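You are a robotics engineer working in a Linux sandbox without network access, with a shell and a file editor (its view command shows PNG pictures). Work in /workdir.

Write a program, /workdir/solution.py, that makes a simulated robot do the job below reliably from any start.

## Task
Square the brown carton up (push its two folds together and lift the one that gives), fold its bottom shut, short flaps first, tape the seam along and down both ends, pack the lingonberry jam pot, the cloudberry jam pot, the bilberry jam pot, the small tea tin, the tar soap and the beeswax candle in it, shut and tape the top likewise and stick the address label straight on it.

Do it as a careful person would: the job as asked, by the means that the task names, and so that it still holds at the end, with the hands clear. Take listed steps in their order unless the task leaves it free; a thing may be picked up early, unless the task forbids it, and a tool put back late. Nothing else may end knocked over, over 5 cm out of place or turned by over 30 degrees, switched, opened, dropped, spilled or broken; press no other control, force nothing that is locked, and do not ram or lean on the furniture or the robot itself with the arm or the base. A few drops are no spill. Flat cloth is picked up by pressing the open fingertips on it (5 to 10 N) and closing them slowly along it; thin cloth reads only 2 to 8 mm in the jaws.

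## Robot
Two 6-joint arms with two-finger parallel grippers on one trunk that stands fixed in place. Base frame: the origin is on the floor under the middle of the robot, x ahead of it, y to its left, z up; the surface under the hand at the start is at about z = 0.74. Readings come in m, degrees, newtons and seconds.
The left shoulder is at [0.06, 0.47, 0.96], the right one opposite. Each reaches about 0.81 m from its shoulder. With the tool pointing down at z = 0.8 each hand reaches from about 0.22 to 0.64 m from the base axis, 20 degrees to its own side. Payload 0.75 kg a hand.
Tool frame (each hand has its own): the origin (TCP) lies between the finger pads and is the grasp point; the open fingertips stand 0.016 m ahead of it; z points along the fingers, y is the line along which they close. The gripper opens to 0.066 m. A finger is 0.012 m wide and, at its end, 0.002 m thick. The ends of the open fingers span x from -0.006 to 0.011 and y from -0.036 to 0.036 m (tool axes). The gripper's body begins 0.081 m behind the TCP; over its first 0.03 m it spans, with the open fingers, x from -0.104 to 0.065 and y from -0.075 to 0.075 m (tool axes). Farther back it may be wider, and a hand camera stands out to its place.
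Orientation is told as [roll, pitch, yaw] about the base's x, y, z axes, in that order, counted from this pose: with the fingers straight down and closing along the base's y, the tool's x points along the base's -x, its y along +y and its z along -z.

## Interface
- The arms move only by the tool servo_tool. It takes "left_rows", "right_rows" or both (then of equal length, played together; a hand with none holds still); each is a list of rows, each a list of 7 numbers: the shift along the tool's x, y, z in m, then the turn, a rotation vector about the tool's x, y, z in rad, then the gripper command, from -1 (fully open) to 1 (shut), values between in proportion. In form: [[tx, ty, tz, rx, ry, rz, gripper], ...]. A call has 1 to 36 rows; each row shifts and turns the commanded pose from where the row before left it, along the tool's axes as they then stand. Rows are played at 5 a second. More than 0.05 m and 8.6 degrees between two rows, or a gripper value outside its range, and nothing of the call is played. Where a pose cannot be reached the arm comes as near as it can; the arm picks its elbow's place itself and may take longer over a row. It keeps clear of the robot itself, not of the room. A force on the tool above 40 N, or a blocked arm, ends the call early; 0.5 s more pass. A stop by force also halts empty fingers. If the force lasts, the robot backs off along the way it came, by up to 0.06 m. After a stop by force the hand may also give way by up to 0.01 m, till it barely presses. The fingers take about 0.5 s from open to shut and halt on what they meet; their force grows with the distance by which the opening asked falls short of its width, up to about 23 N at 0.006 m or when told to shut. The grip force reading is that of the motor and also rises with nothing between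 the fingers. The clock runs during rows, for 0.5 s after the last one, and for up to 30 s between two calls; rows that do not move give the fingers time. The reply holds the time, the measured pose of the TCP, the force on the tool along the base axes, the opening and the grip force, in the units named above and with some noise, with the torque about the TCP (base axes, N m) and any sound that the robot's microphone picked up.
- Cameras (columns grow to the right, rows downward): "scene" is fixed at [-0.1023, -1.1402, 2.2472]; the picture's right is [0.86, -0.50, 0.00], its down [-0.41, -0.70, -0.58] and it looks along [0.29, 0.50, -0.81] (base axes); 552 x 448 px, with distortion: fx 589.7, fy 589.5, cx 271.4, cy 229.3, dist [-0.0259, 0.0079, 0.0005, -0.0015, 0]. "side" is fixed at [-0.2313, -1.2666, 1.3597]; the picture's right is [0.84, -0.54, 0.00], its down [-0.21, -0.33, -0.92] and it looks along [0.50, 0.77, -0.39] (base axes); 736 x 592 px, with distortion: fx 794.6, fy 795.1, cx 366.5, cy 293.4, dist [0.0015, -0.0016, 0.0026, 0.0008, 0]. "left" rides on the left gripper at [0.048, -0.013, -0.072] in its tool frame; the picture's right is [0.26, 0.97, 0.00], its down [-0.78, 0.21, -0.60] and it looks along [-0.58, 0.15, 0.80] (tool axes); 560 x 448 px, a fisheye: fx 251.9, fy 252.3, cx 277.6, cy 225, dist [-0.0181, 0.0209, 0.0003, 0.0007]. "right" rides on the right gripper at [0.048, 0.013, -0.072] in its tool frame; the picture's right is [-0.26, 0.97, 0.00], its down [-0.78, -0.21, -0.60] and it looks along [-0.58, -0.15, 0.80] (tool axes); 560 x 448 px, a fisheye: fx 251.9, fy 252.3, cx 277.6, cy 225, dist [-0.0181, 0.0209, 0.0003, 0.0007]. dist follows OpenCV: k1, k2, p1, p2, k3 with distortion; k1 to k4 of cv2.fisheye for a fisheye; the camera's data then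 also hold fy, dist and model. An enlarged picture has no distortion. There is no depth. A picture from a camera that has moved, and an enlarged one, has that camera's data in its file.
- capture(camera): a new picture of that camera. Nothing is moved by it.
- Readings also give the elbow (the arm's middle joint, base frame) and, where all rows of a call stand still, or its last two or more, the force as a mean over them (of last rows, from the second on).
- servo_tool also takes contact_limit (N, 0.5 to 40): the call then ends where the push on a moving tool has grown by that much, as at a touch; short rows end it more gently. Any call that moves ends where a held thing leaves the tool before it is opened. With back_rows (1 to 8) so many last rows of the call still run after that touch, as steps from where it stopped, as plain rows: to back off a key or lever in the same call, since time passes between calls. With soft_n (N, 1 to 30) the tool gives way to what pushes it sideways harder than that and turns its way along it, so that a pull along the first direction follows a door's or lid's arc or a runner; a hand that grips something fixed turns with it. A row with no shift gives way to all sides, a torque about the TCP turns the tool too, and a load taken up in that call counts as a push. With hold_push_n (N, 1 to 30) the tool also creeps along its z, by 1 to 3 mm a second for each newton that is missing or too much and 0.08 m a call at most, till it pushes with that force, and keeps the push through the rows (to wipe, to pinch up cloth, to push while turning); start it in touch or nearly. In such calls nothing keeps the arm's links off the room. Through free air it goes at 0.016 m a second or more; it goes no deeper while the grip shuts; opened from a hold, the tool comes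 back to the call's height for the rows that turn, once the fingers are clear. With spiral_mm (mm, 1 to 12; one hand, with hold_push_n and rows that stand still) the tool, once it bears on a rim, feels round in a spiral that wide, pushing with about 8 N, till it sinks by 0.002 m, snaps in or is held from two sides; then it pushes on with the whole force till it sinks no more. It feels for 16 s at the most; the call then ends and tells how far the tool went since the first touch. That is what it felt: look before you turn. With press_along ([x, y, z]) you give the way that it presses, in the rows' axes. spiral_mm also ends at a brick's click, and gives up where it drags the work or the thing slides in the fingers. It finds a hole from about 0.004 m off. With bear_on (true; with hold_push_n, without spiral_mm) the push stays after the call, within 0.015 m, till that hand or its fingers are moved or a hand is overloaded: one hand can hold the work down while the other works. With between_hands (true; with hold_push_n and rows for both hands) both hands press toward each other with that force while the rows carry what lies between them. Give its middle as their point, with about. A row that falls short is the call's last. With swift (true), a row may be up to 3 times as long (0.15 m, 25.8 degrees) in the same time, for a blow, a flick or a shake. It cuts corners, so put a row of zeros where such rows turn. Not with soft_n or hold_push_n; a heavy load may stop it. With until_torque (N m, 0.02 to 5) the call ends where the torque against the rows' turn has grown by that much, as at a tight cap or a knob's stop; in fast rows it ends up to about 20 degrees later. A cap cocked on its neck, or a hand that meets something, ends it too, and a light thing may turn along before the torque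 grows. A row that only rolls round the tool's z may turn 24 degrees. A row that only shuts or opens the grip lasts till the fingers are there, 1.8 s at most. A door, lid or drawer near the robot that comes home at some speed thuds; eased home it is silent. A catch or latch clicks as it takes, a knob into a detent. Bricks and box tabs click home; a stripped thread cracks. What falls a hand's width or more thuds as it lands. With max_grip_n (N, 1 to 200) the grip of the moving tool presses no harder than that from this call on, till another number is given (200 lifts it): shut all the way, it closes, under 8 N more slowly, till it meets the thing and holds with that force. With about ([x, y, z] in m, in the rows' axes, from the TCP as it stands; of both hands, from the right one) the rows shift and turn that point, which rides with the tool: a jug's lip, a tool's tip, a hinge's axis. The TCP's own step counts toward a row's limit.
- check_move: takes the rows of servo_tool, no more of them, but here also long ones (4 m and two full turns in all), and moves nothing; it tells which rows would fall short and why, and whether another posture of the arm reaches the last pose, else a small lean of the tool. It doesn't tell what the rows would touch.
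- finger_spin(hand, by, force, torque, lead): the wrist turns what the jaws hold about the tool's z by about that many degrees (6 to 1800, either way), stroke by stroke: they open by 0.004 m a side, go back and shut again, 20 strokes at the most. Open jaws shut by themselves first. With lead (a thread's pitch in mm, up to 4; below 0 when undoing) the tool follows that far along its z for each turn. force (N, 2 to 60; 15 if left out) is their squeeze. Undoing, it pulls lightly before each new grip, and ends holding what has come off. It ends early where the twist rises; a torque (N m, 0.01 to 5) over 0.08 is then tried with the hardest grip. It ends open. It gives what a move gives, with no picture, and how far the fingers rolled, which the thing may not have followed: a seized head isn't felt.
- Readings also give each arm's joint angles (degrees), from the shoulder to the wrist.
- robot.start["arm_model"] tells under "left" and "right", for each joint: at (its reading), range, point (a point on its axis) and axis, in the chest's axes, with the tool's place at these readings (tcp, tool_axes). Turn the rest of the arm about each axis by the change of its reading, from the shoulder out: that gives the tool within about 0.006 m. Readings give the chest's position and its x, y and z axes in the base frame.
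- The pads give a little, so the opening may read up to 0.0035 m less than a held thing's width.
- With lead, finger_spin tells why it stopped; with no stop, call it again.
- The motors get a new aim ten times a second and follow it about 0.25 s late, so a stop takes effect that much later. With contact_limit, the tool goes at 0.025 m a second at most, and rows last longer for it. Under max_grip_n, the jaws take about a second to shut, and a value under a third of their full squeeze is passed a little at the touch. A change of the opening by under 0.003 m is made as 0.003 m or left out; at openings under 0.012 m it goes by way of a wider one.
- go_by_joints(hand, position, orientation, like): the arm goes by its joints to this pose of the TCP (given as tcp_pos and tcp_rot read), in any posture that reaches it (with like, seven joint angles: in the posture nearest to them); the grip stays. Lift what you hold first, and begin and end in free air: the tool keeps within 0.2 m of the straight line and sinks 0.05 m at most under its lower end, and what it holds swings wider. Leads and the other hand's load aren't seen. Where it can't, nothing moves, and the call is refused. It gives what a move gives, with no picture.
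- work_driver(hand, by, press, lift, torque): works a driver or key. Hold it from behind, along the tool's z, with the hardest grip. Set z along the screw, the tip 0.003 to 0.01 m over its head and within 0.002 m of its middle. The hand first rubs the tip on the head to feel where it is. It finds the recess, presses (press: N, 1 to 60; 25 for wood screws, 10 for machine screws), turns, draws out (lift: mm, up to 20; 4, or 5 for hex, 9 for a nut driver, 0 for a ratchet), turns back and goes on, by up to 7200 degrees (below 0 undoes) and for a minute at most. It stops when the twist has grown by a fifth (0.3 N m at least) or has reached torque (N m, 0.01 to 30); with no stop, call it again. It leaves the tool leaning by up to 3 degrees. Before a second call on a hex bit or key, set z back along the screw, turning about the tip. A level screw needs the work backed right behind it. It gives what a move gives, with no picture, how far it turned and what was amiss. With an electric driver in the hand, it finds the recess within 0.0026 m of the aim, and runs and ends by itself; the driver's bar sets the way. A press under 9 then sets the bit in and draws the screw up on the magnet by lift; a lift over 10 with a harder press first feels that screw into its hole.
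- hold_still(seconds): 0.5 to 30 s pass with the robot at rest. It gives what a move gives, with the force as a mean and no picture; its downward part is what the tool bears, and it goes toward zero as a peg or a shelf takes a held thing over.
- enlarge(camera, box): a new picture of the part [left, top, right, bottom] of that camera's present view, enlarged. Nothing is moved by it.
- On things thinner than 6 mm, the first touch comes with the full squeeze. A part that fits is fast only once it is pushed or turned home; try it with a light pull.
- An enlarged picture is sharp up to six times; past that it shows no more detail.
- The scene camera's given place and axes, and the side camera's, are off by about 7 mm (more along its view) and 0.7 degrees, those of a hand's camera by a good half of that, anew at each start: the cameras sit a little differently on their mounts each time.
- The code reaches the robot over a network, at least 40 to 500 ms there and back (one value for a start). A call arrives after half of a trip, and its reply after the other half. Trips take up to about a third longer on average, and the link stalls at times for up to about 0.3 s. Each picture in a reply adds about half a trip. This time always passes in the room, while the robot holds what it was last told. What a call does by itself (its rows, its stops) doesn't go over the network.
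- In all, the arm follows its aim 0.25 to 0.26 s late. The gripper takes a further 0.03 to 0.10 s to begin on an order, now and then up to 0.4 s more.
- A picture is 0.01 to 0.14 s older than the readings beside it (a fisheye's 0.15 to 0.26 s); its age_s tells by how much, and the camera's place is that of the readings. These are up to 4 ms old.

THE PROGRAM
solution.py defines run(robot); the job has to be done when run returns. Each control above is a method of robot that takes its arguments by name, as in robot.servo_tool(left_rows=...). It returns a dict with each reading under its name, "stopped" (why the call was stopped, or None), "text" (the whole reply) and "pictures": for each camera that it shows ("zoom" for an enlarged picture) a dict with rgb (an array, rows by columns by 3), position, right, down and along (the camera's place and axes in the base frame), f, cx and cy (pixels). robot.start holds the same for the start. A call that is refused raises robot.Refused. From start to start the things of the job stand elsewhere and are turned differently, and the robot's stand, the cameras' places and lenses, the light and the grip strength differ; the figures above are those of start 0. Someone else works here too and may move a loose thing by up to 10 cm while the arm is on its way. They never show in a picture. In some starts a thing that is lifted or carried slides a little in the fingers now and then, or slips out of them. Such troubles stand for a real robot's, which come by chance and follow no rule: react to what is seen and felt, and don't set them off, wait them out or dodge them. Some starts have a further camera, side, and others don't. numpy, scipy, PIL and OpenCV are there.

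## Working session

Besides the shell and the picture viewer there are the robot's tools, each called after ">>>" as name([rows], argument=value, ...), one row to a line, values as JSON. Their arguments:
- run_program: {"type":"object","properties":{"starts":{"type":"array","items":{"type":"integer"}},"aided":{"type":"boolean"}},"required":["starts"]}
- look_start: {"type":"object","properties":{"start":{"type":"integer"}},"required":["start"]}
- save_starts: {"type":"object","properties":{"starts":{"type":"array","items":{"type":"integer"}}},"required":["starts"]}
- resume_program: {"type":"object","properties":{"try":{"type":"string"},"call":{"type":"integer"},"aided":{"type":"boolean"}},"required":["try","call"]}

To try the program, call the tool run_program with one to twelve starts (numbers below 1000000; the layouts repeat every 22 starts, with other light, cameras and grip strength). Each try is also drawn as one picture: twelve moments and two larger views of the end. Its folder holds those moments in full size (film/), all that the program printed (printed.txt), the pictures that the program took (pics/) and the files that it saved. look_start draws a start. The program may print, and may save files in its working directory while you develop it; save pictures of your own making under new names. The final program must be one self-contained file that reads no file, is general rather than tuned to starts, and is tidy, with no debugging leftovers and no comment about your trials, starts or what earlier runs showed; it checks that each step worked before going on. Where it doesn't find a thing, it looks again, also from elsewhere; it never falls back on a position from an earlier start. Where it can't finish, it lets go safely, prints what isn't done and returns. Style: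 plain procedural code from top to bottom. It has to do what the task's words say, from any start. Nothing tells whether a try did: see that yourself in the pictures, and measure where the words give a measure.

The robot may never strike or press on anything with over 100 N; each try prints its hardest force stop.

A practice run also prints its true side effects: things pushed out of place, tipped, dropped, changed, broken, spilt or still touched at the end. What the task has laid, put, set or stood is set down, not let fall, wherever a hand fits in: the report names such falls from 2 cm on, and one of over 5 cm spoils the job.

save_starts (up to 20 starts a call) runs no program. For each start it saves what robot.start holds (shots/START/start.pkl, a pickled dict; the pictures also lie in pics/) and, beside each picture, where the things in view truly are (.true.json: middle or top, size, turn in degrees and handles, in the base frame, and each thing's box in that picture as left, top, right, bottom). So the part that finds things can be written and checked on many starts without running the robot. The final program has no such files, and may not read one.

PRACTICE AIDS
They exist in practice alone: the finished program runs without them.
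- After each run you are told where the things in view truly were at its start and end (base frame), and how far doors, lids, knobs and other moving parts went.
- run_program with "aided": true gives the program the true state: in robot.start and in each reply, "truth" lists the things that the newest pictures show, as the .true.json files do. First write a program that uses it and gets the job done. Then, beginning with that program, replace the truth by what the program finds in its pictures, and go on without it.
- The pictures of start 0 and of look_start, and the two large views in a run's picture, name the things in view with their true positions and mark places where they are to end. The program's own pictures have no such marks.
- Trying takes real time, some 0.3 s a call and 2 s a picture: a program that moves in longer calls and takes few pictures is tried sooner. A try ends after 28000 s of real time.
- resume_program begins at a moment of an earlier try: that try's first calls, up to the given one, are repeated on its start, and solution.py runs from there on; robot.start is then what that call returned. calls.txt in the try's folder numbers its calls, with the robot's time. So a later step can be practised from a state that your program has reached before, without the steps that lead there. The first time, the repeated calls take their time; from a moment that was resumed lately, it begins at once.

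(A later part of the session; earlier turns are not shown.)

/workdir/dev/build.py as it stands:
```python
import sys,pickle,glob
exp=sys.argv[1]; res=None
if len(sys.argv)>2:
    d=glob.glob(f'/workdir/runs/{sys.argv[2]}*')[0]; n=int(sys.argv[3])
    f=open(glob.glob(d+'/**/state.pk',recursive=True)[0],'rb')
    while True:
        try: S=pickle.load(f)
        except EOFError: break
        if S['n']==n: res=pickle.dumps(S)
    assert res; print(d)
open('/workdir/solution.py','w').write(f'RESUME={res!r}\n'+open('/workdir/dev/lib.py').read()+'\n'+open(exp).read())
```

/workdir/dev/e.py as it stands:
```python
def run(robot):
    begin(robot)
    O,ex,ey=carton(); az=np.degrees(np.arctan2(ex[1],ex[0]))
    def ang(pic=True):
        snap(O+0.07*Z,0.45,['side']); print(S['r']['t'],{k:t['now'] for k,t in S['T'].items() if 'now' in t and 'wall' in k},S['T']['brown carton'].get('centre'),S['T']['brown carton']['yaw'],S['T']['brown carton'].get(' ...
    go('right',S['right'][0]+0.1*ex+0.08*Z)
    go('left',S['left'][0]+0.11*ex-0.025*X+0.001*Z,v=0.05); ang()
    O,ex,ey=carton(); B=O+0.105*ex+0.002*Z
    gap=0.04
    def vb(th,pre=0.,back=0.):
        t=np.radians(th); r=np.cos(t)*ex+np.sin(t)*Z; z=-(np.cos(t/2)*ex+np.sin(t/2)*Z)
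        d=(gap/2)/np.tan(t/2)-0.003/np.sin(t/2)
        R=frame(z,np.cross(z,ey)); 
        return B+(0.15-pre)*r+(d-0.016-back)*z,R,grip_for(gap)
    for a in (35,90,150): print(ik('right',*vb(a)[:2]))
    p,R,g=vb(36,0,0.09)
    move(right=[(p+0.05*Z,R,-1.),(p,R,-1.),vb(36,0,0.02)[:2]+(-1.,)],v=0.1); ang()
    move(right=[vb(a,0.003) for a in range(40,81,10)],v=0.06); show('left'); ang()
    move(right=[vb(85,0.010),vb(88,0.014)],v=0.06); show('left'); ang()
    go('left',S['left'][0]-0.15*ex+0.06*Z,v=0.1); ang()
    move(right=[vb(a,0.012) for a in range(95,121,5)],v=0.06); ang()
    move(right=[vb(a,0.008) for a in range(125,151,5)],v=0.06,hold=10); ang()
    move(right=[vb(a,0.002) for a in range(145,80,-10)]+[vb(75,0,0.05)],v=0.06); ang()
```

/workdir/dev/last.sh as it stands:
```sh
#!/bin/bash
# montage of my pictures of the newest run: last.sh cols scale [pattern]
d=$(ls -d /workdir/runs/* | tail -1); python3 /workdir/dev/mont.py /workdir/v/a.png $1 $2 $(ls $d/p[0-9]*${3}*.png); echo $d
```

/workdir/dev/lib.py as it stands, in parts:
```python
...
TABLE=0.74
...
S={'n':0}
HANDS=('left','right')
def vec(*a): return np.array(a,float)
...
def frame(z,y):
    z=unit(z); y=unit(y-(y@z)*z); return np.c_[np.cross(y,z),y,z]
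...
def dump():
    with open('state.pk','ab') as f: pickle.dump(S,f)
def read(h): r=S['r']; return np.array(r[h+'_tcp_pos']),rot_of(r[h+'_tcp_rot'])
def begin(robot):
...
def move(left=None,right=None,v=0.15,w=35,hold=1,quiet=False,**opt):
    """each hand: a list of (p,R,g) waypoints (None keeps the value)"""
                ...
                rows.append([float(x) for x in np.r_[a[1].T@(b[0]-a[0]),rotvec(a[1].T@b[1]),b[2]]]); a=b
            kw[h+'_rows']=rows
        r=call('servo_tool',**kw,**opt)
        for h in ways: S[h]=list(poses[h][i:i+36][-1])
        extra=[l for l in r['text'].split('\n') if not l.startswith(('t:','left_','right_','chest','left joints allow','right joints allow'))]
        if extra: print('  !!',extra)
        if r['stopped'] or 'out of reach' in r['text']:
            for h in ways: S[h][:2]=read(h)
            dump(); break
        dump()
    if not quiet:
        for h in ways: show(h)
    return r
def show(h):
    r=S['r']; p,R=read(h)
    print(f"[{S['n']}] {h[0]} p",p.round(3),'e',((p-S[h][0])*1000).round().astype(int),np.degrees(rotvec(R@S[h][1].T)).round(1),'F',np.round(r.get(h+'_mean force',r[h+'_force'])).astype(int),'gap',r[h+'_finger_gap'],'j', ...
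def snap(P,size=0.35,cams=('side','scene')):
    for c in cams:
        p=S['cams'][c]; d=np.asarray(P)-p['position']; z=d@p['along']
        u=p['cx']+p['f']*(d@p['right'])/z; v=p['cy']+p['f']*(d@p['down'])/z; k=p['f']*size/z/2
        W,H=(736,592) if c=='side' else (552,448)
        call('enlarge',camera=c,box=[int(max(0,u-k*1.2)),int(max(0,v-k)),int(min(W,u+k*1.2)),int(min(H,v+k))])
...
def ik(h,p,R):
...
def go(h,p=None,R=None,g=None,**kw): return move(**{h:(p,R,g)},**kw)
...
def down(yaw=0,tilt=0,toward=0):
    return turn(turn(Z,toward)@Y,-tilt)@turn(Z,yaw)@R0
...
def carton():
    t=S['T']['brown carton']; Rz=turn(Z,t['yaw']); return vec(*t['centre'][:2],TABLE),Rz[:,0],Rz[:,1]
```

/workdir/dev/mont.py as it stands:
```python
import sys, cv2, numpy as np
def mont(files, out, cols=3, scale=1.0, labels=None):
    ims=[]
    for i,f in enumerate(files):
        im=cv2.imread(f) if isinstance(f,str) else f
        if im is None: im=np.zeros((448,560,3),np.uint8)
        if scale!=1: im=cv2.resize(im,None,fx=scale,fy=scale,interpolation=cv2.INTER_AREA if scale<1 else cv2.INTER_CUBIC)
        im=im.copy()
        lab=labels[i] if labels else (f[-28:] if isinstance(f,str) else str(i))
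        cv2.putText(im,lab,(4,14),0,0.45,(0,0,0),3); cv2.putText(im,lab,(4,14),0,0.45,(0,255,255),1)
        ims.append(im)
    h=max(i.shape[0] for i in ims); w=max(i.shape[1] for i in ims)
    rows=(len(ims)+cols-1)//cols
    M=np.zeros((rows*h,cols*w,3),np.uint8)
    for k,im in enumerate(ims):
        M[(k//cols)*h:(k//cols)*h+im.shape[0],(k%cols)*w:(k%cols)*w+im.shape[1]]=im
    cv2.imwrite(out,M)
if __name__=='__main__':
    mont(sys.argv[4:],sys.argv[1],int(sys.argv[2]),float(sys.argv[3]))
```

View /workdir/v/a.png

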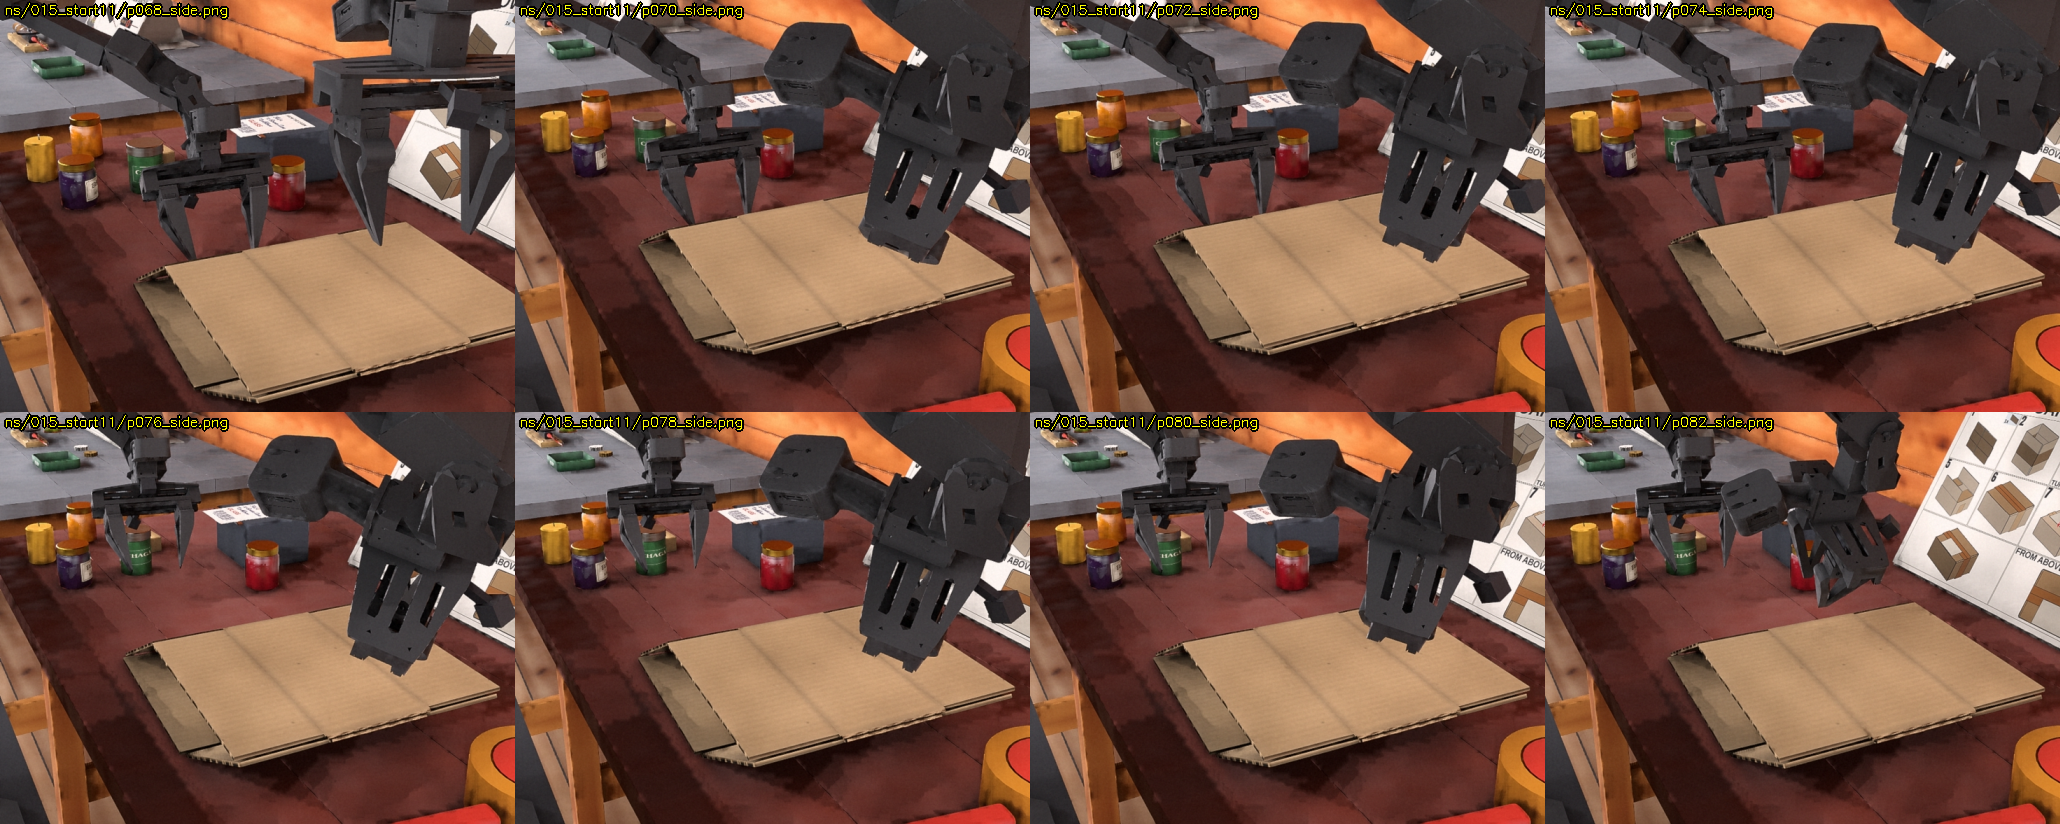

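```bash
cd /workdir; python3 - <<'EOF'
s=open('dev/e.py').read()
s=s.replace("R=frame(z,np.cross(z,ey))","R=frame(z,-np.cross(z,ey))")
s=s.replace("""    go('right',S['right'][0]+0.1*ex+0.08*Z)
    go('left',S['left'][0]+0.11*ex-0.025*X+0.001*Z,v=0.05); ang()
""","")
open('dev/e.py','w').write(s)
s=open('dev/lib.py').read()
s=s.replace("            dump(); break\n","            dump()\n            if 'out of reach' in r['text'] and 'short by 0.00' not in r['text']:\n                for h in ways: show(h)\n                raise SystemExit\n            break\n")
open('dev/lib.py','w').write(s)
EOF
python3 dev/build.py dev/e.py 015 68
```

```text
/workdir/runs/015_start11
```

>>> resume_program(try="015_start11", call=68, aided=true)

```text
start 11: the program ran to its end; ended at 129 s after 14 calls; force stops 0; side effects: none; picture: runs/016_start11/film.png
truly, at the start (base frame, m): brown carton middle [0.463, -0.125, 0.742], turned -96.0 degrees; lingonberry jam pot middle [0.582, 0.04, 0.771], turned -177.0 degrees; brown carton inside top [0.422, -0.121, 0.818], turned -96.0 degrees; cloudberry jam pot middle [0.36, 0.078, 0.771], turned 178.0 degrees; bilberry jam pot middle [0.352, 0.171, 0.771], turned 70.0 degrees; small tea tin middle [0.45, 0.185, 0.774], turned -1.0 degrees; tar soap middle [0.494, 0.282, 0.753], turned -86.0 degrees; beeswax candle middle [0.452, 0.042, 0.769], turned -46.0 degrees; address label middle [0.625, 0.159, 0.815], turned -93.0 degrees; brown carton left bottom flap middle [0.384, -0.087, 0.748], turned to 0.0 degrees (shut 90.0, open 0.0); brown carton front bottom flap middle [0.378, -0.117, 0.742], turned to 0.0 degrees (shut 90.0, open 0.0); brown carton left wall middle [0.466, -0.095, 0.748], turned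 to 2.0 degrees (shut 90.0, open 0.0); brown carton back bottom flap middle [0.363, -0.266, 0.751], turned to 0.0 degrees (shut 90.0, open 0.0); brown carton right bottom flap middle [0.364, -0.296, 0.744], turned to -0.0 degrees (shut 90.0, open 0.0); brown carton back wall middle [0.449, -0.274, 0.751], turned to 178.0 degrees (shut 90.0, open 0.0); brown carton right wall middle [0.446, -0.304, 0.744], turned to 2.0 degrees (shut 90.0, open 0.0)
truly, at the end (base frame, m): brown carton middle [0.471, -0.09, 0.742], turned -95.0 degrees; lingonberry jam pot middle [0.592, 0.039, 0.771], turned 179.0 degrees; brown carton inside top [0.429, -0.087, 0.818], turned -95.0 degrees; cloudberry jam pot middle [0.418, 0.371, 0.771], turned 176.0 degrees; bilberry jam pot middle [0.352, 0.171, 0.771], turned 70.0 degrees; small tea tin middle [0.45, 0.185, 0.774], turned -1.0 degrees; tar soap middle [0.494, 0.282, 0.753], turned -86.0 degrees; beeswax candle middle [0.331, 0.297, 0.769], turned -47.0 degrees; address label middle [0.625, 0.159, 0.815], turned -93.0 degrees; brown carton left wall middle [0.474, -0.054, 0.774], turned to 22.6 degrees (shut 90.0, open 0.0); brown carton left bottom flap middle [0.392, -0.047, 0.774], turned to -0.0 degrees (shut 90.0, open 0.0); brown carton left top flap middle [0.556, -0.061, 0.774], turned to 0.0 degrees (shut 90.0, open 0.0); brown carton right wall middle [0.456, -0.265, 0.771], turned to 22.6 degrees (shut 90.0, open 0.0); brown carton back wall middle [0.459, -0.228, 0.803], turned to 157.4 degrees (shut 90.0, open 0.0); brown carton front bottom flap middle [0.385, -0.083, 0.742], turned to 0.8 degrees (shut 90.0, open 0.0); brown carton right bottom flap middle [0.374, -0.258, 0.771], turned to -0.0 degrees (shut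 90.0, open 0.0)
truly, parts that move: brown carton left bottom flap turns from 90 (shut) to 0 (open) degrees: 0 at the start, 0 to 0 on the way, -0 at the end; brown carton front bottom flap turns from 90 (shut) to 0 (open) degrees: 0 at the start, 0 to 0.9 on the way, 0.8 at the end; brown carton left wall turns from 90 (shut) to 0 (open) degrees: 2 at the start, 2 to 90 on the way, 22.6 at the end; brown carton back bottom flap turns from 90 (shut) to 0 (open) degrees: 0 at the start, 0 to 0 on the way, 0 at the end; brown carton right bottom flap turns from 90 (shut) to 0 (open) degrees: -0 at the start, -0 to -0 on the way, -0 at the end; brown carton back wall turns from 90 (shut) to 0 (open) degrees: 178 at the start, 90 to 178 on the way, 157.4 at the end; brown carton right wall turns from 90 (shut) to 0 (open) degrees: 2 at the start, 2 to 90 on the way, 22.6 at the end; brown carton left top flap turns from 90 (shut) to 0 (open) degrees: 0.1 at the start, 0 to 0.1 on the way, 0 at the end
(np.float64(0.394), array([-16,  42, 110,  71,  80, -63]))
(np.float64(0.387), array([  4,  18, 112,  56,  58, -27]))
(np.float64(0.467), array([32, 32, 90, 16, 50, 26]))
[69] r p [ 0.447 -0.415  0.834] e [ 6 -7  9] [ 1.  -1.4 -1.3] F [ 2 -8 14] gap 0.066 j [-20  40 109  69  83 -62]
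108.7 {'right wall': 31.8, 'left wall': 31.8, 'back wall': 148.2} [0.454, -0.201, 0.742] -93.0 0
[71] r p [ 0.459 -0.357  0.888] e [ 12 -33   3] [ 0.5 -1.7 -4. ] F [  1 -17   6] gap 0.0453 j [ -6  20 114  61  62 -37]
[71] l p [ 0.458 -0.076  0.769] e [24 14  6] [0.  0.2 2.9] F [-6 14  9] gap 0.0651 j [ 45  66  48  50  44 -79]
112.1 {'right wall': 53.2, 'left wall': 53.2, 'back wall': 126.9} [0.462, -0.196, 0.755] -93.0 7
  !! ['stopped in row 4 (right hand): the held thing left the tool; the commanded pose is now the measured one']
[73] r p [ 0.457 -0.312  0.892] e [0 0 0] [0. 0. 0.] F [-2 -2  3] gap 0.0384 j [  2  19 112  60  58 -31]
[73] l p [ 0.461 -0.074  0.769] e [27 16  6] [0.  0.2 3.1] F [0 1 0] gap 0.0657 j [ 44  66  48  51  44 -79]
114.2 {'left wall': 87.8, 'right wall': 87.8, 'back wall': 92.2} [0.46, -0.197, 0.742] -94.0 0
[75] l p [0.462 0.075 0.82 ] e [17 15 -3] [0.  0.6 3.1] F [10 -7 -6] gap 0.0657 j [  32   42   86   62   46 -104]
116.9 {'back wall': 144.3, 'right wall': 35.7, 'left wall': 35.7} [0.468, -0.115, 0.742] -95.0 0
[77] r p [ 0.451 -0.239  0.869] e [-2 -2  1] [-0.3 -0.3  0.2] F [-8 -3  2] gap 0.0412 j [ 19  21 105  38  48  -2]
119.4 {'back wall': 144.3, 'right wall': 35.7, 'left wall': 35.7} [0.468, -0.115, 0.742] -95.0 0
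[79] r p [ 0.458 -0.184  0.827] e [ 1 -1  0] [-0.4 -0.6 -0.2] F [-8 -5  1] gap 0.0412 j [31 31 92 16 49 26]
123.4 {'back wall': 157.4, 'right wall': 22.6, 'left wall': 22.6} [0.471, -0.09, 0.742] -95.0 0
[81] r p [ 0.441 -0.374  0.908] e [-3  2 -6] [0.3 1.1 0.1] F [ 0  0 -5] gap 0.0412 j [-10  18 113  57  71 -36]
129.1 {'left wall': 22.6, 'right wall': 22.6, 'back wall': 157.4} [0.471, -0.09, 0.742] -95.0 0
```

```bash
cd /workdir; dev/last.sh 4 0.7
```

```text
/workdir/runs/016_start11
```

View /workdir/v/a.png

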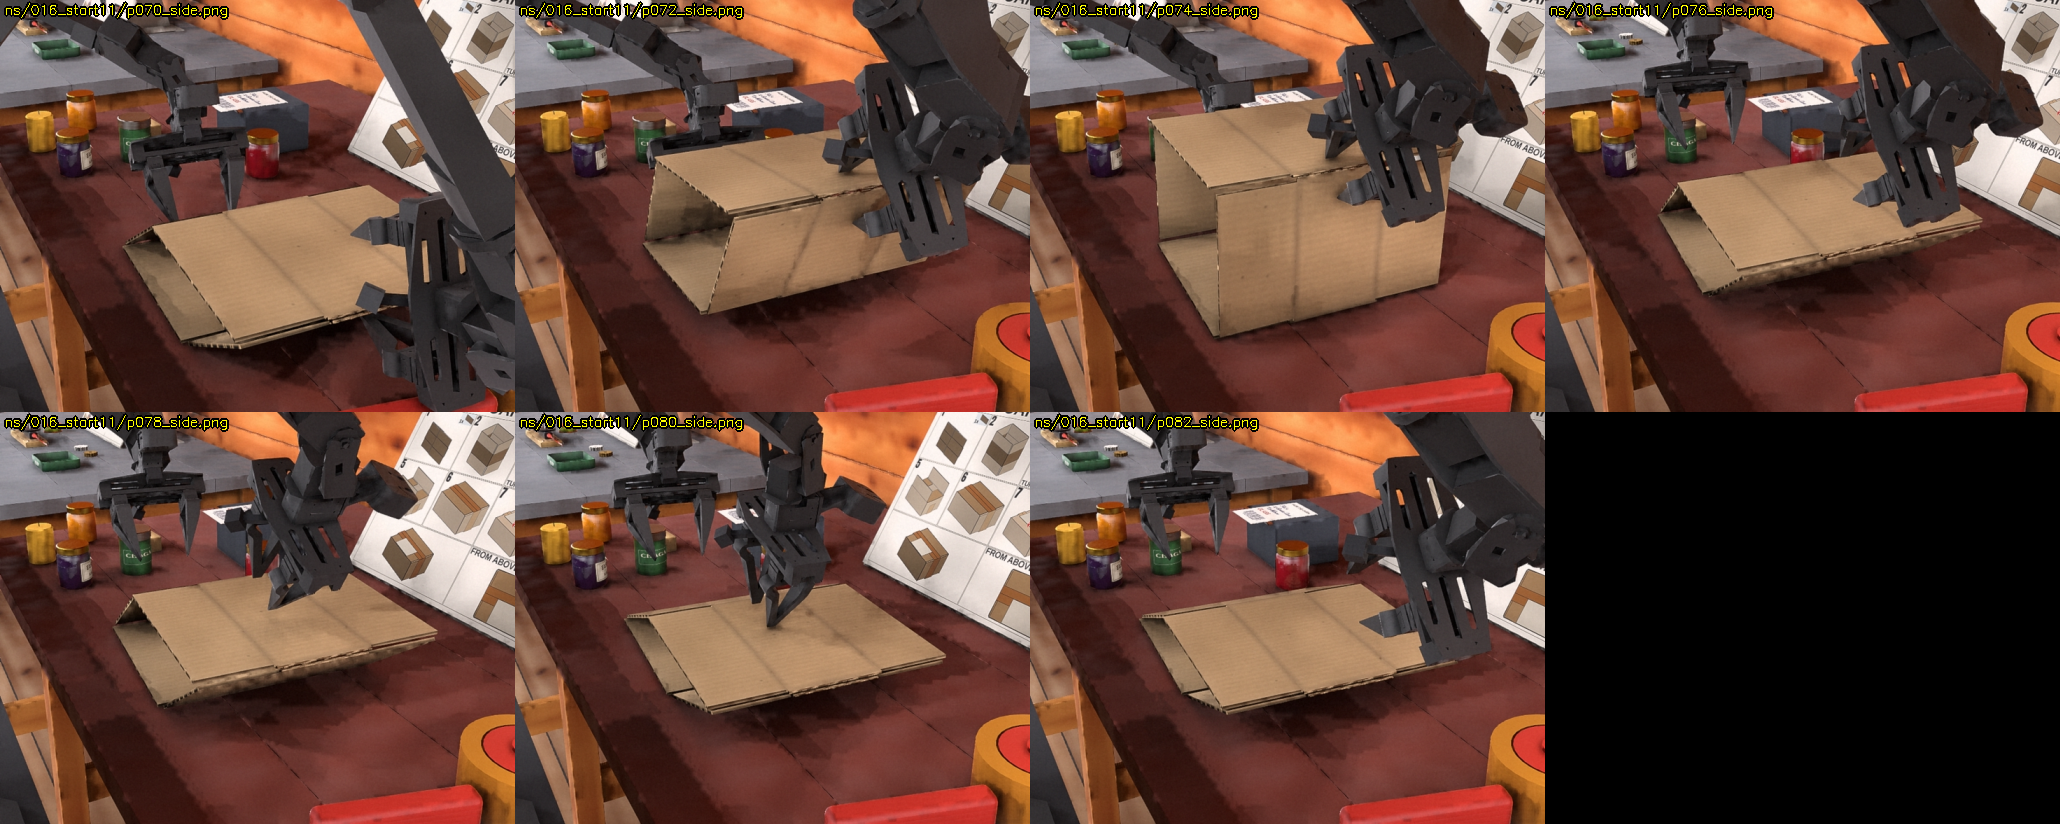

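```bash
cd /workdir; cat > dev/e.py <<'EOF'
def run(robot):
    begin(robot)
    O,ex,ey=carton(); az=np.degrees(np.arctan2(ex[1],ex[0]))
    def ang(pic=True):
        snap(O+0.07*Z,0.45,['side']); print(S['r']['t'],{k:t['now'] for k,t in S['T'].items() if 'now' in t and 'wall' in k},S['T']['brown carton'].get('centre'),S['T']['brown carton']['yaw'],S['T']['brown carton'].get('tilt'))
    B=O+0.105*ex+0.002*Z
    e=np.radians(65); z=-(np.cos(e)*ex+np.sin(e)*Z); u=-np.sin(e)*ex+np.cos(e)*Z
    R=frame(z,-np.cross(z,ey))
    def vb(th,pre=0.,off=0*Z):
        t=np.radians(th); r=np.cos(t)*ex+np.sin(t)*Z
        C=B+(0.15-pre)*r+0.003*Z+0.003*ex
        d=0.066/np.sin(e) if t<e else 0.066*(np.sin(e)+np.cos(e)/np.tan(t))
        return C-d*ex-0.033*u-0.016*z+off,R,-1.
    for a in (35,90,150): print(ik('right',*vb(a)[:2]))
    move(right=[vb(32,0,0.03*ex+0.06*Z),vb(32,0,0.02*ex+0.005*Z)],v=0.1)
    move(right=[vb(a,0.005) for a in range(35,86,10)],v=0.06); show('left'); ang()
    move(right=[vb(90,0.010),vb(92,0.014)],v=0.06); show('left'); ang()
    go('left',S['left'][0]-0.15*ex+0.06*Z,v=0.1); ang()
    move(right=[vb(a,0.012) for a in range(95,121,5)],v=0.06); ang()
    move(right=[vb(a,0.008) for a in range(125,151,5)],v=0.06,hold=10); ang()
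    move(right=[vb(a,0.002) for a in range(145,80,-10)]+[vb(85,0,0.02*Z+0.02*ex),vb(70,0,0.03*Z+0.05*ex)],v=0.06); ang()
EOF
python3 dev/build.py dev/e.py 015 68
```

```text
/workdir/runs/015_start11
```

>>> resume_program(try="015_start11", call=68, aided=true)

```text
start 11: the program ran to its end; ended at 127 s after 13 calls; force stops 0; side effects: none; picture: runs/017_start11/film.png
truly, at the start (base frame, m): brown carton middle [0.463, -0.125, 0.742], turned -96.0 degrees; lingonberry jam pot middle [0.582, 0.04, 0.771], turned -177.0 degrees; brown carton inside top [0.422, -0.121, 0.818], turned -96.0 degrees; cloudberry jam pot middle [0.36, 0.078, 0.771], turned 178.0 degrees; bilberry jam pot middle [0.352, 0.171, 0.771], turned 70.0 degrees; small tea tin middle [0.45, 0.185, 0.774], turned -1.0 degrees; tar soap middle [0.494, 0.282, 0.753], turned -86.0 degrees; beeswax candle middle [0.452, 0.042, 0.769], turned -46.0 degrees; address label middle [0.625, 0.159, 0.815], turned -93.0 degrees; brown carton left bottom flap middle [0.384, -0.087, 0.748], turned to 0.0 degrees (shut 90.0, open 0.0); brown carton front bottom flap middle [0.378, -0.117, 0.742], turned to 0.0 degrees (shut 90.0, open 0.0); brown carton left wall middle [0.466, -0.095, 0.748], turned to 2.0 degrees (shut 90.0, open 0.0); brown carton back bottom flap middle [0.363, -0.266, 0.751], turned to 0.0 degrees (shut 90.0, open 0.0); brown carton right bottom flap middle [0.364, -0.296, 0.744], turned to -0.0 degrees (shut 90.0, open 0.0); brown carton back wall middle [0.449, -0.274, 0.751], turned to 178.0 degrees (shut 90.0, open 0.0); brown carton right wall middle [0.446, -0.304, 0.744], turned to 2.0 degrees (shut 90.0, open 0.0)
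truly, at the end (base frame, m): brown carton middle [0.498, -0.024, 0.742], turned -105.0 degrees; lingonberry jam pot middle [0.619, 0.076, 0.771], turned -132.0 degrees; brown carton inside top [0.457, -0.013, 0.819], turned -105.0 degrees; cloudberry jam pot middle [0.418, 0.371, 0.771], turned 176.0 degrees; bilberry jam pot middle [0.352, 0.171, 0.771], turned 70.0 degrees; small tea tin middle [0.45, 0.185, 0.774], turned -1.0 degrees; tar soap middle [0.494, 0.282, 0.753], turned -86.0 degrees; beeswax candle middle [0.331, 0.297, 0.769], turned -47.0 degrees; address label middle [0.626, 0.159, 0.815], turned -93.0 degrees; brown carton left bottom flap middle [0.43, 0.04, 0.786], turned to 0.8 degrees (shut 90.0, open 0.0); brown carton left wall middle [0.509, 0.018, 0.787], turned to 33.1 degrees (shut 90.0, open 0.0); brown carton front bottom flap middle [0.415, -0.001, 0.742], turned to 0.9 degrees (shut 90.0, open 0.0); brown carton left top flap middle [0.589, -0.004, 0.786], turned to 1.6 degrees (shut 90.0, open 0.0); brown carton back bottom flap middle [0.381, -0.122, 0.827], turned to 0.0 degrees (shut 90.0, open 0.0); brown carton front top flap middle [0.581, -0.047, 0.742], turned to -0.5 degrees (shut 90.0, open 0.0); brown carton back wall middle [0.465, -0.145, 0.828], turned to 146.9 degrees (shut 90.0, open 0.0)
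truly, parts that move: brown carton left bottom flap turns from 90 (shut) to 0 (open) degrees: 0 at the start, 0 to 0.8 on the way, 0.8 at the end; brown carton front bottom flap turns from 90 (shut) to 0 (open) degrees: 0 at the start, 0 to 0.9 on the way, 0.9 at the end; brown carton left wall turns from 90 (shut) to 0 (open) degrees: 2 at the start, 2 to 74.7 on the way, 33.1 at the end; brown carton back bottom flap turns from 90 (shut) to 0 (open) degrees: 0 at the start, 0 to 0 on the way, 0 at the end; brown carton right bottom flap turns from 90 (shut) to 0 (open) degrees: -0 at the start, -0 to -0 on the way, -0 at the end; brown carton back wall turns from 90 (shut) to 0 (open) degrees: 178 at the start, 105.4 to 178 on the way, 146.9 at the end; brown carton right wall turns from 90 (shut) to 0 (open) degrees: 2 at the start, 2 to 74.7 on the way, 30.6 at the end; brown carton left top flap turns from 90 (shut) to 0 (open) degrees: 0.1 at the start, 0.1 to 1.6 on the way, 1.6 at the end
(np.float64(0.38), array([ -1,  20, 113,  34,  50, -20]))
(np.float64(0.415), array([ 15,  16, 105,  30,  54,   3]))
(np.float64(0.434), array([ 25,  30, 100,  33,  43,   7]))
[69] r p [ 0.443 -0.414  0.833] e [2 2 3] [ 0.8 -0.4  0.1] F [ 1 -1  5] gap 0.066 j [ -5  20 113  34  52 -24]
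[70] r p [ 0.459 -0.317  0.894] e [ 10 -25   4] [ 0.4 -1.2 -1.1] F [ -6 -15  10] gap 0.0663 j [ 10  16 106  30  54  -3]
[70] l p [ 0.458 -0.076  0.769] e [24 14  6] [0.  0.2 2.9] F [-5 13  8] gap 0.0657 j [ 45  66  48  50  44 -79]
111.3 {'left wall': 72.8, 'right wall': 72.8, 'back wall': 107.2} [0.46, -0.198, 0.744] -92.0 1
[72] r p [ 0.464 -0.308  0.895] e [ 14 -31  14] [ 0.5 -2.1 -1.6] F [-10 -18  18] gap 0.0663 j [ 11  16 105  31  53  -1]
[72] l p [ 0.465 -0.071  0.769] e [31 19  6] [0.  0.3 3.5] F [-4 14  8] gap 0.0657 j [ 44  66  48  50  44 -79]
112.5 {'left wall': 74.7, 'right wall': 74.7, 'back wall': 105.4} [0.465, -0.193, 0.744] -92.0 1
[74] l p [0.444 0.059 0.812] e [ -1  -1 -12] [0.7 0.8 0.1] F [10 -7 -6] gap 0.0657 j [  34   43   86   61   46 -104]
115.2 {'right wall': 53.0, 'back wall': 127.0, 'left wall': 53.0} [0.461, -0.119, 0.747] -95.0 3
[76] r p [ 0.453 -0.232  0.868] e [-1 -4  3] [ 0.3  0.4 -0.1] F [-8 -5  2] gap 0.066 j [ 21  22 102  31  49   7]
117.3 {'right wall': 52.8, 'back wall': 127.2, 'left wall': 52.8} [0.465, -0.07, 0.742] -97.0 0
[78] r p [ 0.466 -0.224  0.824] e [ 11 -17   8] [ 0.5  0.6 -3.6] F [ -3 -10  11] gap 0.066 j [ 22  29 101  34  43   6]
121.1 {'right wall': 30.6, 'back wall': 149.4, 'left wall': 30.6} [0.503, -0.027, 0.742] -103.0 0
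[80] r p [ 0.444 -0.37   0.913] e [ 0  2 -4] [ 0.9  0.8 -0.1] F [10  1 -3] gap 0.066 j [  2  12 108  30  62  -8]
126.6 {'left wall': 33.1, 'back wall': 146.9} [0.498, -0.024, 0.742] -105.0 0
```

```bash
cd /workdir; dev/last.sh 3 0.7
```

```text
/workdir/runs/017_start11
```

View /workdir/v/a.png

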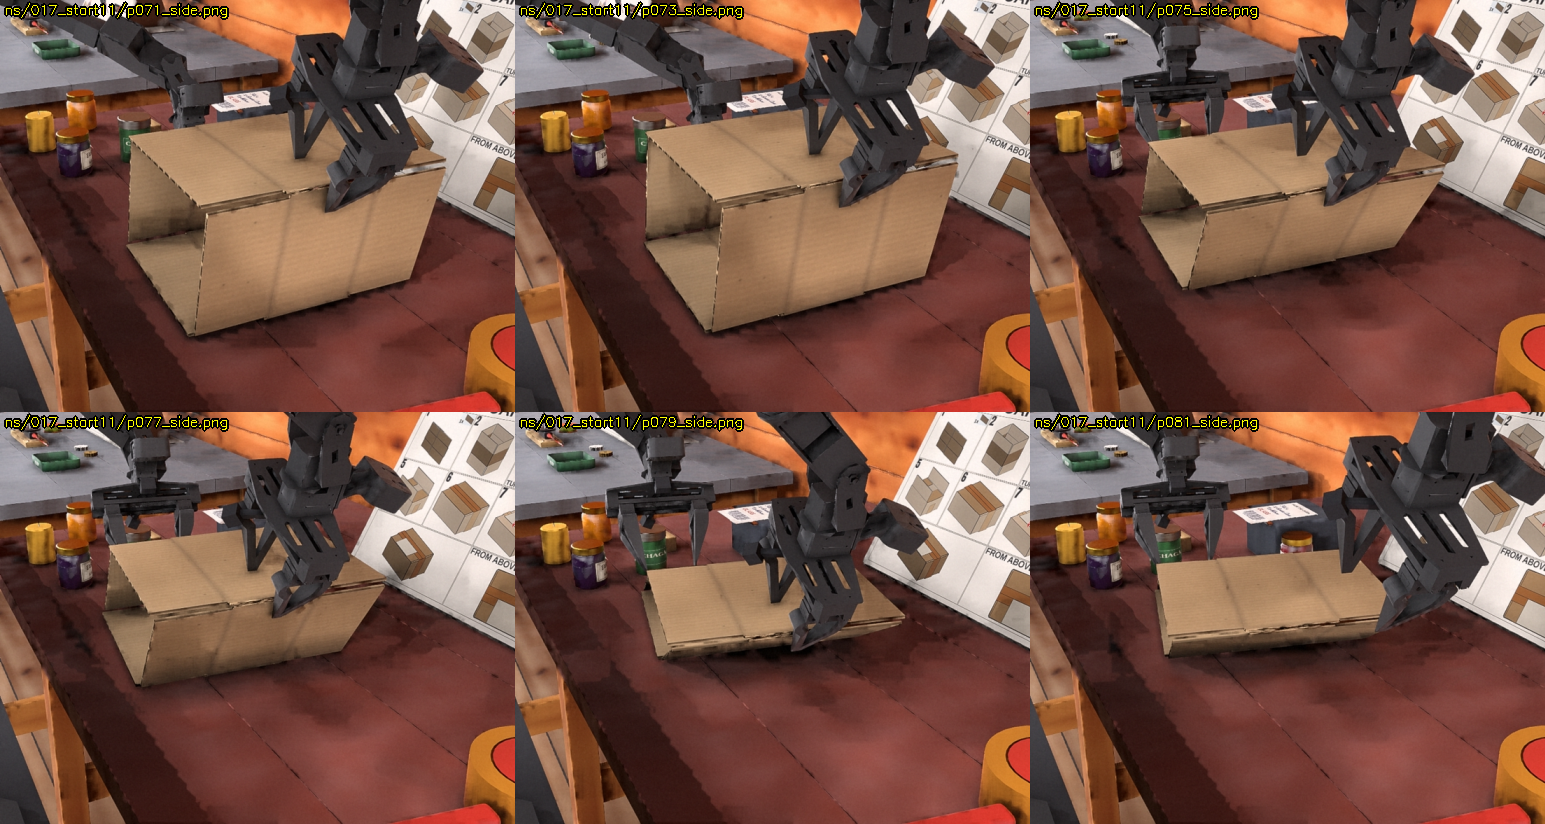

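```bash
cd /workdir; cat > dev/e.py <<'EOF'
def run(robot):
    begin(robot)
    O,ex,ey=carton(); az=np.degrees(np.arctan2(ex[1],ex[0]))
    def ang(pic=True):
        snap(O+0.07*Z,0.45,['side']); print(S['r']['t'],{k:t['now'] for k,t in S['T'].items() if 'now' in t and 'wall' in k},S['T']['brown carton'].get('centre'),S['T']['brown carton']['yaw'],S['T']['brown carton'].get('tilt'))
    B=O+0.105*ex+0.002*Z
    def vb(th,pre=0.,off=0*Z):
        t=np.radians(th); r=np.cos(t)*ex+np.sin(t)*Z
        C=B+(0.15-pre)*r+0.003*Z+0.001*ex
        R=down(az+180,-np.interp(th,[30,70,90,125,150],[0,15,38,38,25]),az+180)
        return C+0.009*R[:,0]+off,R,-1.
    for a in (35,90,120,150): print(ik('right',*vb(a)[:2]))
    move(right=[vb(32,0,0.04*ex+0.05*Z),vb(32,0,0.02*ex)],v=0.1)
    move(right=[vb(a,0.003) for a in range(35,86,5)],v=0.06); show('left'); ang()
    move(right=[vb(90,0.010),vb(94,0.016)],v=0.06); show('left'); ang()
    go('left',S['left'][0]-0.15*ex+0.06*Z,v=0.1); ang()
    move(right=[vb(a,0.014) for a in range(95,121,5)],v=0.06); ang()
    move(right=[vb(a,0.010) for a in range(125,151,5)],v=0.06,hold=10); ang()
    move(right=[vb(a,0.002) for a in range(145,80,-10)]+[vb(85,0,0.02*Z+0.02*ex),vb(70,0,0.03*Z+0.05*ex)],v=0.06); ang()
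EOF
python3 dev/build.py dev/e.py 015 68
```

```text
/workdir/runs/015_start11
```

>>> resume_program(try="015_start11", call=68, aided=true)

```text
start 11: the program ran to its end; ended at 128 s after 13 calls; force stops 1, the hardest at 45 N; side effects: none; picture: runs/018_start11/film.png
truly, at the start (base frame, m): brown carton middle [0.463, -0.125, 0.742], turned -96.0 degrees; lingonberry jam pot middle [0.582, 0.04, 0.771], turned -177.0 degrees; brown carton inside top [0.422, -0.121, 0.818], turned -96.0 degrees; cloudberry jam pot middle [0.36, 0.078, 0.771], turned 178.0 degrees; bilberry jam pot middle [0.352, 0.171, 0.771], turned 70.0 degrees; small tea tin middle [0.45, 0.185, 0.774], turned -1.0 degrees; tar soap middle [0.494, 0.282, 0.753], turned -86.0 degrees; beeswax candle middle [0.452, 0.042, 0.769], turned -46.0 degrees; address label middle [0.625, 0.159, 0.815], turned -93.0 degrees; brown carton left bottom flap middle [0.384, -0.087, 0.748], turned to 0.0 degrees (shut 90.0, open 0.0); brown carton front bottom flap middle [0.378, -0.117, 0.742], turned to 0.0 degrees (shut 90.0, open 0.0); brown carton left wall middle [0.466, -0.095, 0.748], turned to 2.0 degrees (shut 90.0, open 0.0); brown carton back bottom flap middle [0.363, -0.266, 0.751], turned to 0.0 degrees (shut 90.0, open 0.0); brown carton right bottom flap middle [0.364, -0.296, 0.744], turned to -0.0 degrees (shut 90.0, open 0.0); brown carton back wall middle [0.449, -0.274, 0.751], turned to 178.0 degrees (shut 90.0, open 0.0); brown carton right wall middle [0.446, -0.304, 0.744], turned to 2.0 degrees (shut 90.0, open 0.0)
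truly, at the end (base frame, m): brown carton middle [0.443, -0.217, 0.742], turned -94.0 degrees; lingonberry jam pot middle [0.592, 0.039, 0.771], turned 179.0 degrees; brown carton inside top [0.401, -0.214, 0.818], turned -94.0 degrees; cloudberry jam pot middle [0.418, 0.371, 0.771], turned 176.0 degrees; bilberry jam pot middle [0.352, 0.171, 0.771], turned 70.0 degrees; small tea tin middle [0.45, 0.185, 0.774], turned -1.0 degrees; tar soap middle [0.494, 0.282, 0.753], turned -86.0 degrees; beeswax candle middle [0.331, 0.297, 0.769], turned -47.0 degrees; address label middle [0.625, 0.159, 0.815], turned -93.0 degrees; brown carton right wall middle [0.435, -0.327, 0.819], turned to 86.9 degrees (shut 90.0, open 0.0); brown carton right top flap middle [0.517, -0.334, 0.818], turned to -0.1 degrees (shut 90.0, open 0.0); brown carton right bottom flap middle [0.353, -0.321, 0.818], turned to -0.0 degrees (shut 90.0, open 0.0); brown carton left wall middle [0.451, -0.114, 0.819], turned to 86.9 degrees (shut 90.0, open 0.0); brown carton left bottom flap middle [0.369, -0.108, 0.819], turned to 0.0 degrees (shut 90.0, open 0.0); brown carton back wall middle [0.443, -0.225, 0.895], turned to 93.1 degrees (shut 90.0, open 0.0); red tape gun middle [0.505, -0.51, 0.769], turned -11.0 degrees
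truly, parts that move: brown carton left bottom flap turns from 90 (shut) to 0 (open) degrees: 0 at the start, 0 to 0 on the way, 0 at the end; brown carton front bottom flap turns from 90 (shut) to 0 (open) degrees: 0 at the start, 0 to 0.9 on the way, 0.9 at the end; brown carton left wall turns from 90 (shut) to 0 (open) degrees: 2 at the start, 2 to 134.5 on the way, 86.9 at the end; brown carton back bottom flap turns from 90 (shut) to 0 (open) degrees: 0 at the start, 0 to 0 on the way, 0 at the end; brown carton right bottom flap turns from 90 (shut) to 0 (open) degrees: -0 at the start, -0 to -0 on the way, -0 at the end; brown carton back wall turns from 90 (shut) to 0 (open) degrees: 178 at the start, 45.5 to 178 on the way, 93.1 at the end; brown carton right wall turns from 90 (shut) to 0 (open) degrees: 2 at the start, 2 to 134.5 on the way, 86.9 at the end; brown carton left top flap turns from 90 (shut) to 0 (open) degrees: 0.1 at the start, 0.1 to 0.1 on the way, 0.1 at the end
(np.float64(0.389), array([  6,  19, 111,  -2,  50, -78]))
(np.float64(0.497), array([ 35,  33,  81, -28,  92, -45]))
(np.float64(0.544), array([ 42,  45,  64, -26, 100, -42]))
(np.float64(0.551), array([ 43,  50,  60, -17,  89, -40]))
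[69] r p [ 0.439 -0.456  0.828] e [1 2 3] [ 0.9 -0.4  0.1] F [ 1 -1  5] gap 0.066 j [  2  19 113   0  48 -84]
[70] r p [ 0.448 -0.326  0.9  ] e [ 0 -3  4] [0.5 0.4 0.3] F [-9 -8  5] gap 0.066 j [ 32  28  86 -25  86 -48]
[70] l p [ 0.453 -0.08   0.769] e [19 10  6] [0.  0.2 2.3] F [-6 12  8] gap 0.0657 j [ 45  66  48  51  44 -79]
110.9 {'left wall': 83.2, 'right wall': 83.2, 'back wall': 96.8} [0.457, -0.203, 0.742] -93.0 0
[72] r p [ 0.45  -0.3    0.901] e [ 1  0 16] [ 0.5 -0.   1.1] F [-9 -5 21] gap 0.066 j [ 36  34  80 -28  92 -46]
[72] l p [ 0.454 -0.08   0.769] e [19 10  6] [0.  0.3 2.3] F [-6 11  8] gap 0.0657 j [ 45  66  48  50  44 -79]
112.3 {'left wall': 93.0, 'right wall': 93.0, 'back wall': 87.0} [0.457, -0.203, 0.742] -93.0 0
[74] l p [0.444 0.059 0.811] e [ -1  -1 -12] [0.7 0.8 0.2] F [11 -8 -6] gap 0.0657 j [  34   43   86   61   46 -104]
115.0 {'right wall': 93.2, 'back wall': 86.8, 'left wall': 93.2} [0.457, -0.203, 0.742] -93.0 0
[76] r p [ 0.451 -0.237  0.874] e [-2  5  5] [ 0.6 -0.4  0.9] F [-9 -7  3] gap 0.066 j [ 42  44  66 -26  97 -42]
117.1 {'right wall': 125.3, 'back wall': 54.7, 'left wall': 125.3} [0.455, -0.217, 0.742] -94.0 0
  !! ['stops so far: 1, the hardest at 45 N', 'stopped in row 14 (right hand): the force on the tool passed its limit at 45 N (the readings are from after the stop); the commanded pose is now the measured one']
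[78] r p [ 0.478 -0.209  0.86 ] e [0 0 0] [0. 0. 0.] F [ 0 -8 40] gap 0.066 j [ 40  46  61 -20  90 -44]
120.4 {'right wall': 134.5, 'back wall': 45.5, 'left wall': 134.5} [0.464, -0.207, 0.742] -94.0 0
  !! ['stops so far: 1, the hardest at 45 N']
[80] r p [ 0.44  -0.41   0.913] e [-1  2 -6] [0.  0.2 0. ] F [10  3  0] gap 0.066 j [ 16  14 102 -15  70 -64]
127.4 {'right wall': 86.9, 'left wall': 86.9, 'back wall': 93.1} [0.443, -0.217, 0.742] -94.0 0
```

```bash
cd /workdir; dev/last.sh 3 0.7
```

```text
/workdir/runs/018_start11
```

View /workdir/v/a.png

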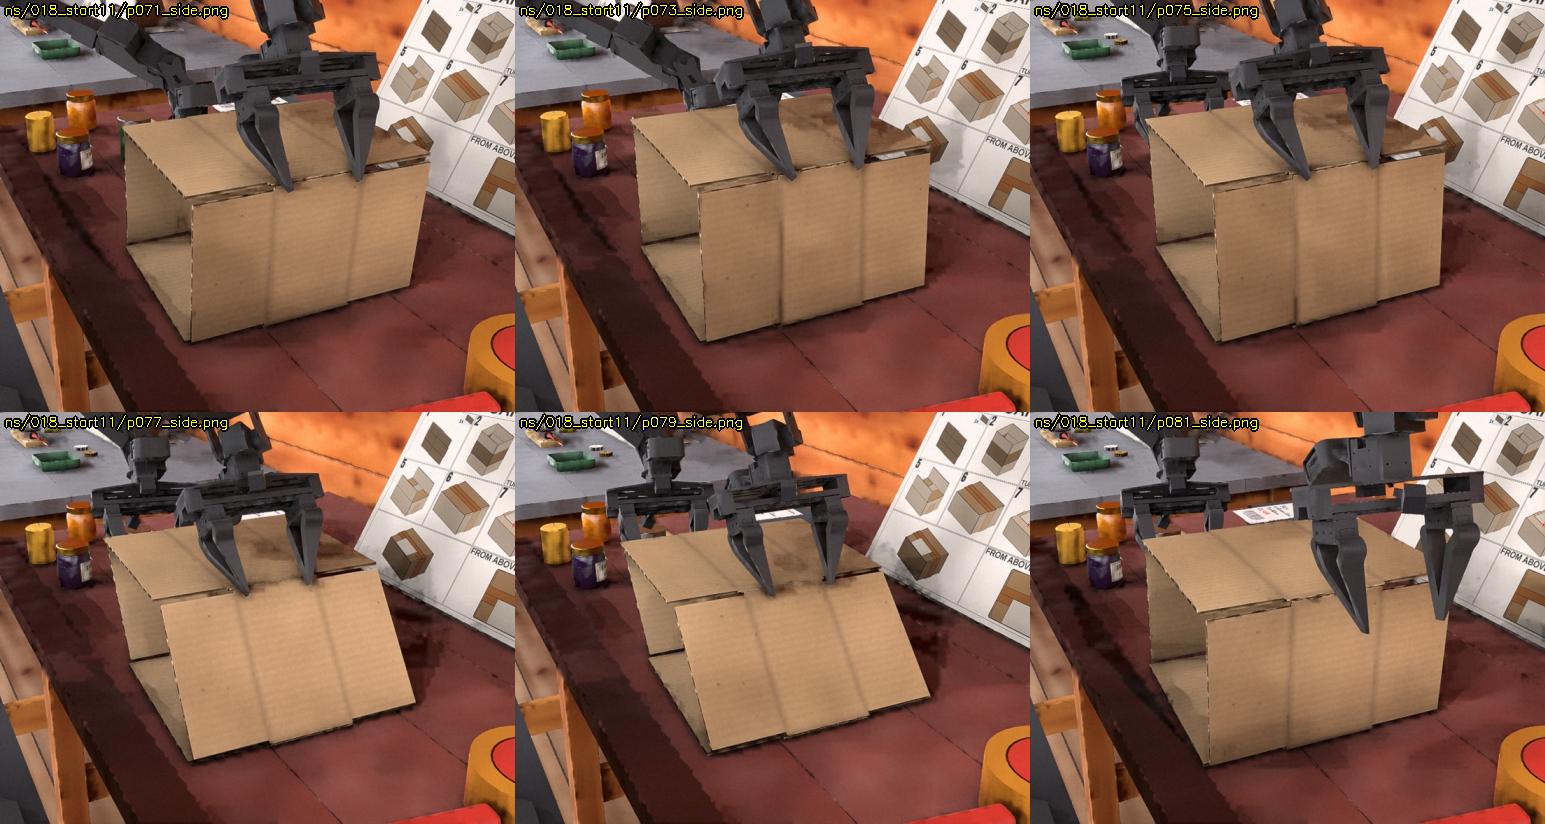

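```bash
cd /workdir; cp dev/e.py dev/e_overfold.py
cat > dev/e.py <<'EOF'
def tip(c0,ex0,c1,ex1,hc,gam=35,a0=-55,sq=0.014):
    def pose(h,c,ex,a,out):
        s=-1 if h=='left' else 1; ey=np.cross(Z,ex)
        u=np.cos(np.radians(a))*Z+np.sin(np.radians(a))*ey; g=np.radians(gam)
        z=-(s*np.cos(g)*ex+np.sin(g)*u)
        R=frame(z,np.cross(z,u))
        return c+s*(0.107+out)*ex-0.018*z,R,-1.
    for h in HANDS: print(ik(h,*pose(h,c0,ex0,a0,0)[:2]),ik(h,*pose(h,vec(c1[0],c1[1],hc),ex1,a0+90,0)[:2]))
    def both(ws,**k): return move(**{h:[pose(h,*w) for w in ws] for h in HANDS},**k)
    both([(c0+0.08*Z,ex0,a0,0.06),(c0+0.004*Z,ex0,a0,0.025),(c0-0.002*Z,ex0,a0,0.01)])
    both([(c0,ex0,a0,-sq)],v=0.03); ang()
    up0=vec(c0[0],c0[1],hc); up1=vec(c1[0],c1[1],hc)
    both([(up0,ex0,a0,-sq),(up1,ex1,a0,-sq)],v=0.08); ang()
    both([(up1,ex1,a0+k,-sq) for k in range(10,91,10)],w=25); ang()
    both([(c1,ex1,a0+90,-sq)],v=0.04); ang()
    both([(c1,ex1,a0+90,0.02),(c1+0.06*Z,ex1,a0+90,0.06)],v=0.05); ang()
def ang():
    snap(vec(0.42,-0.19,0.86),0.5,['side']); T=S['T']; b=T.get('brown carton',{})
    print(S['r']['t'],{k.replace(' flap','').replace(' wall',''):t['now'] for k,t in T.items() if 'now' in t},b.get('centre'),b.get('yaw'),b.get('tilt'))
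def run(robot):
    begin(robot)
    O,ex,ey=carton()
    print(S['T']['brown carton'])
    tip(O+0.078*Z+0.004*ex,ex,vec(0.40,-0.17,TABLE+0.121),-Y,TABLE+0.165)
    print(S['T'])
EOF
python3 dev/build.py dev/e.py 018 81
```

```text
/workdir/runs/018_start11
```

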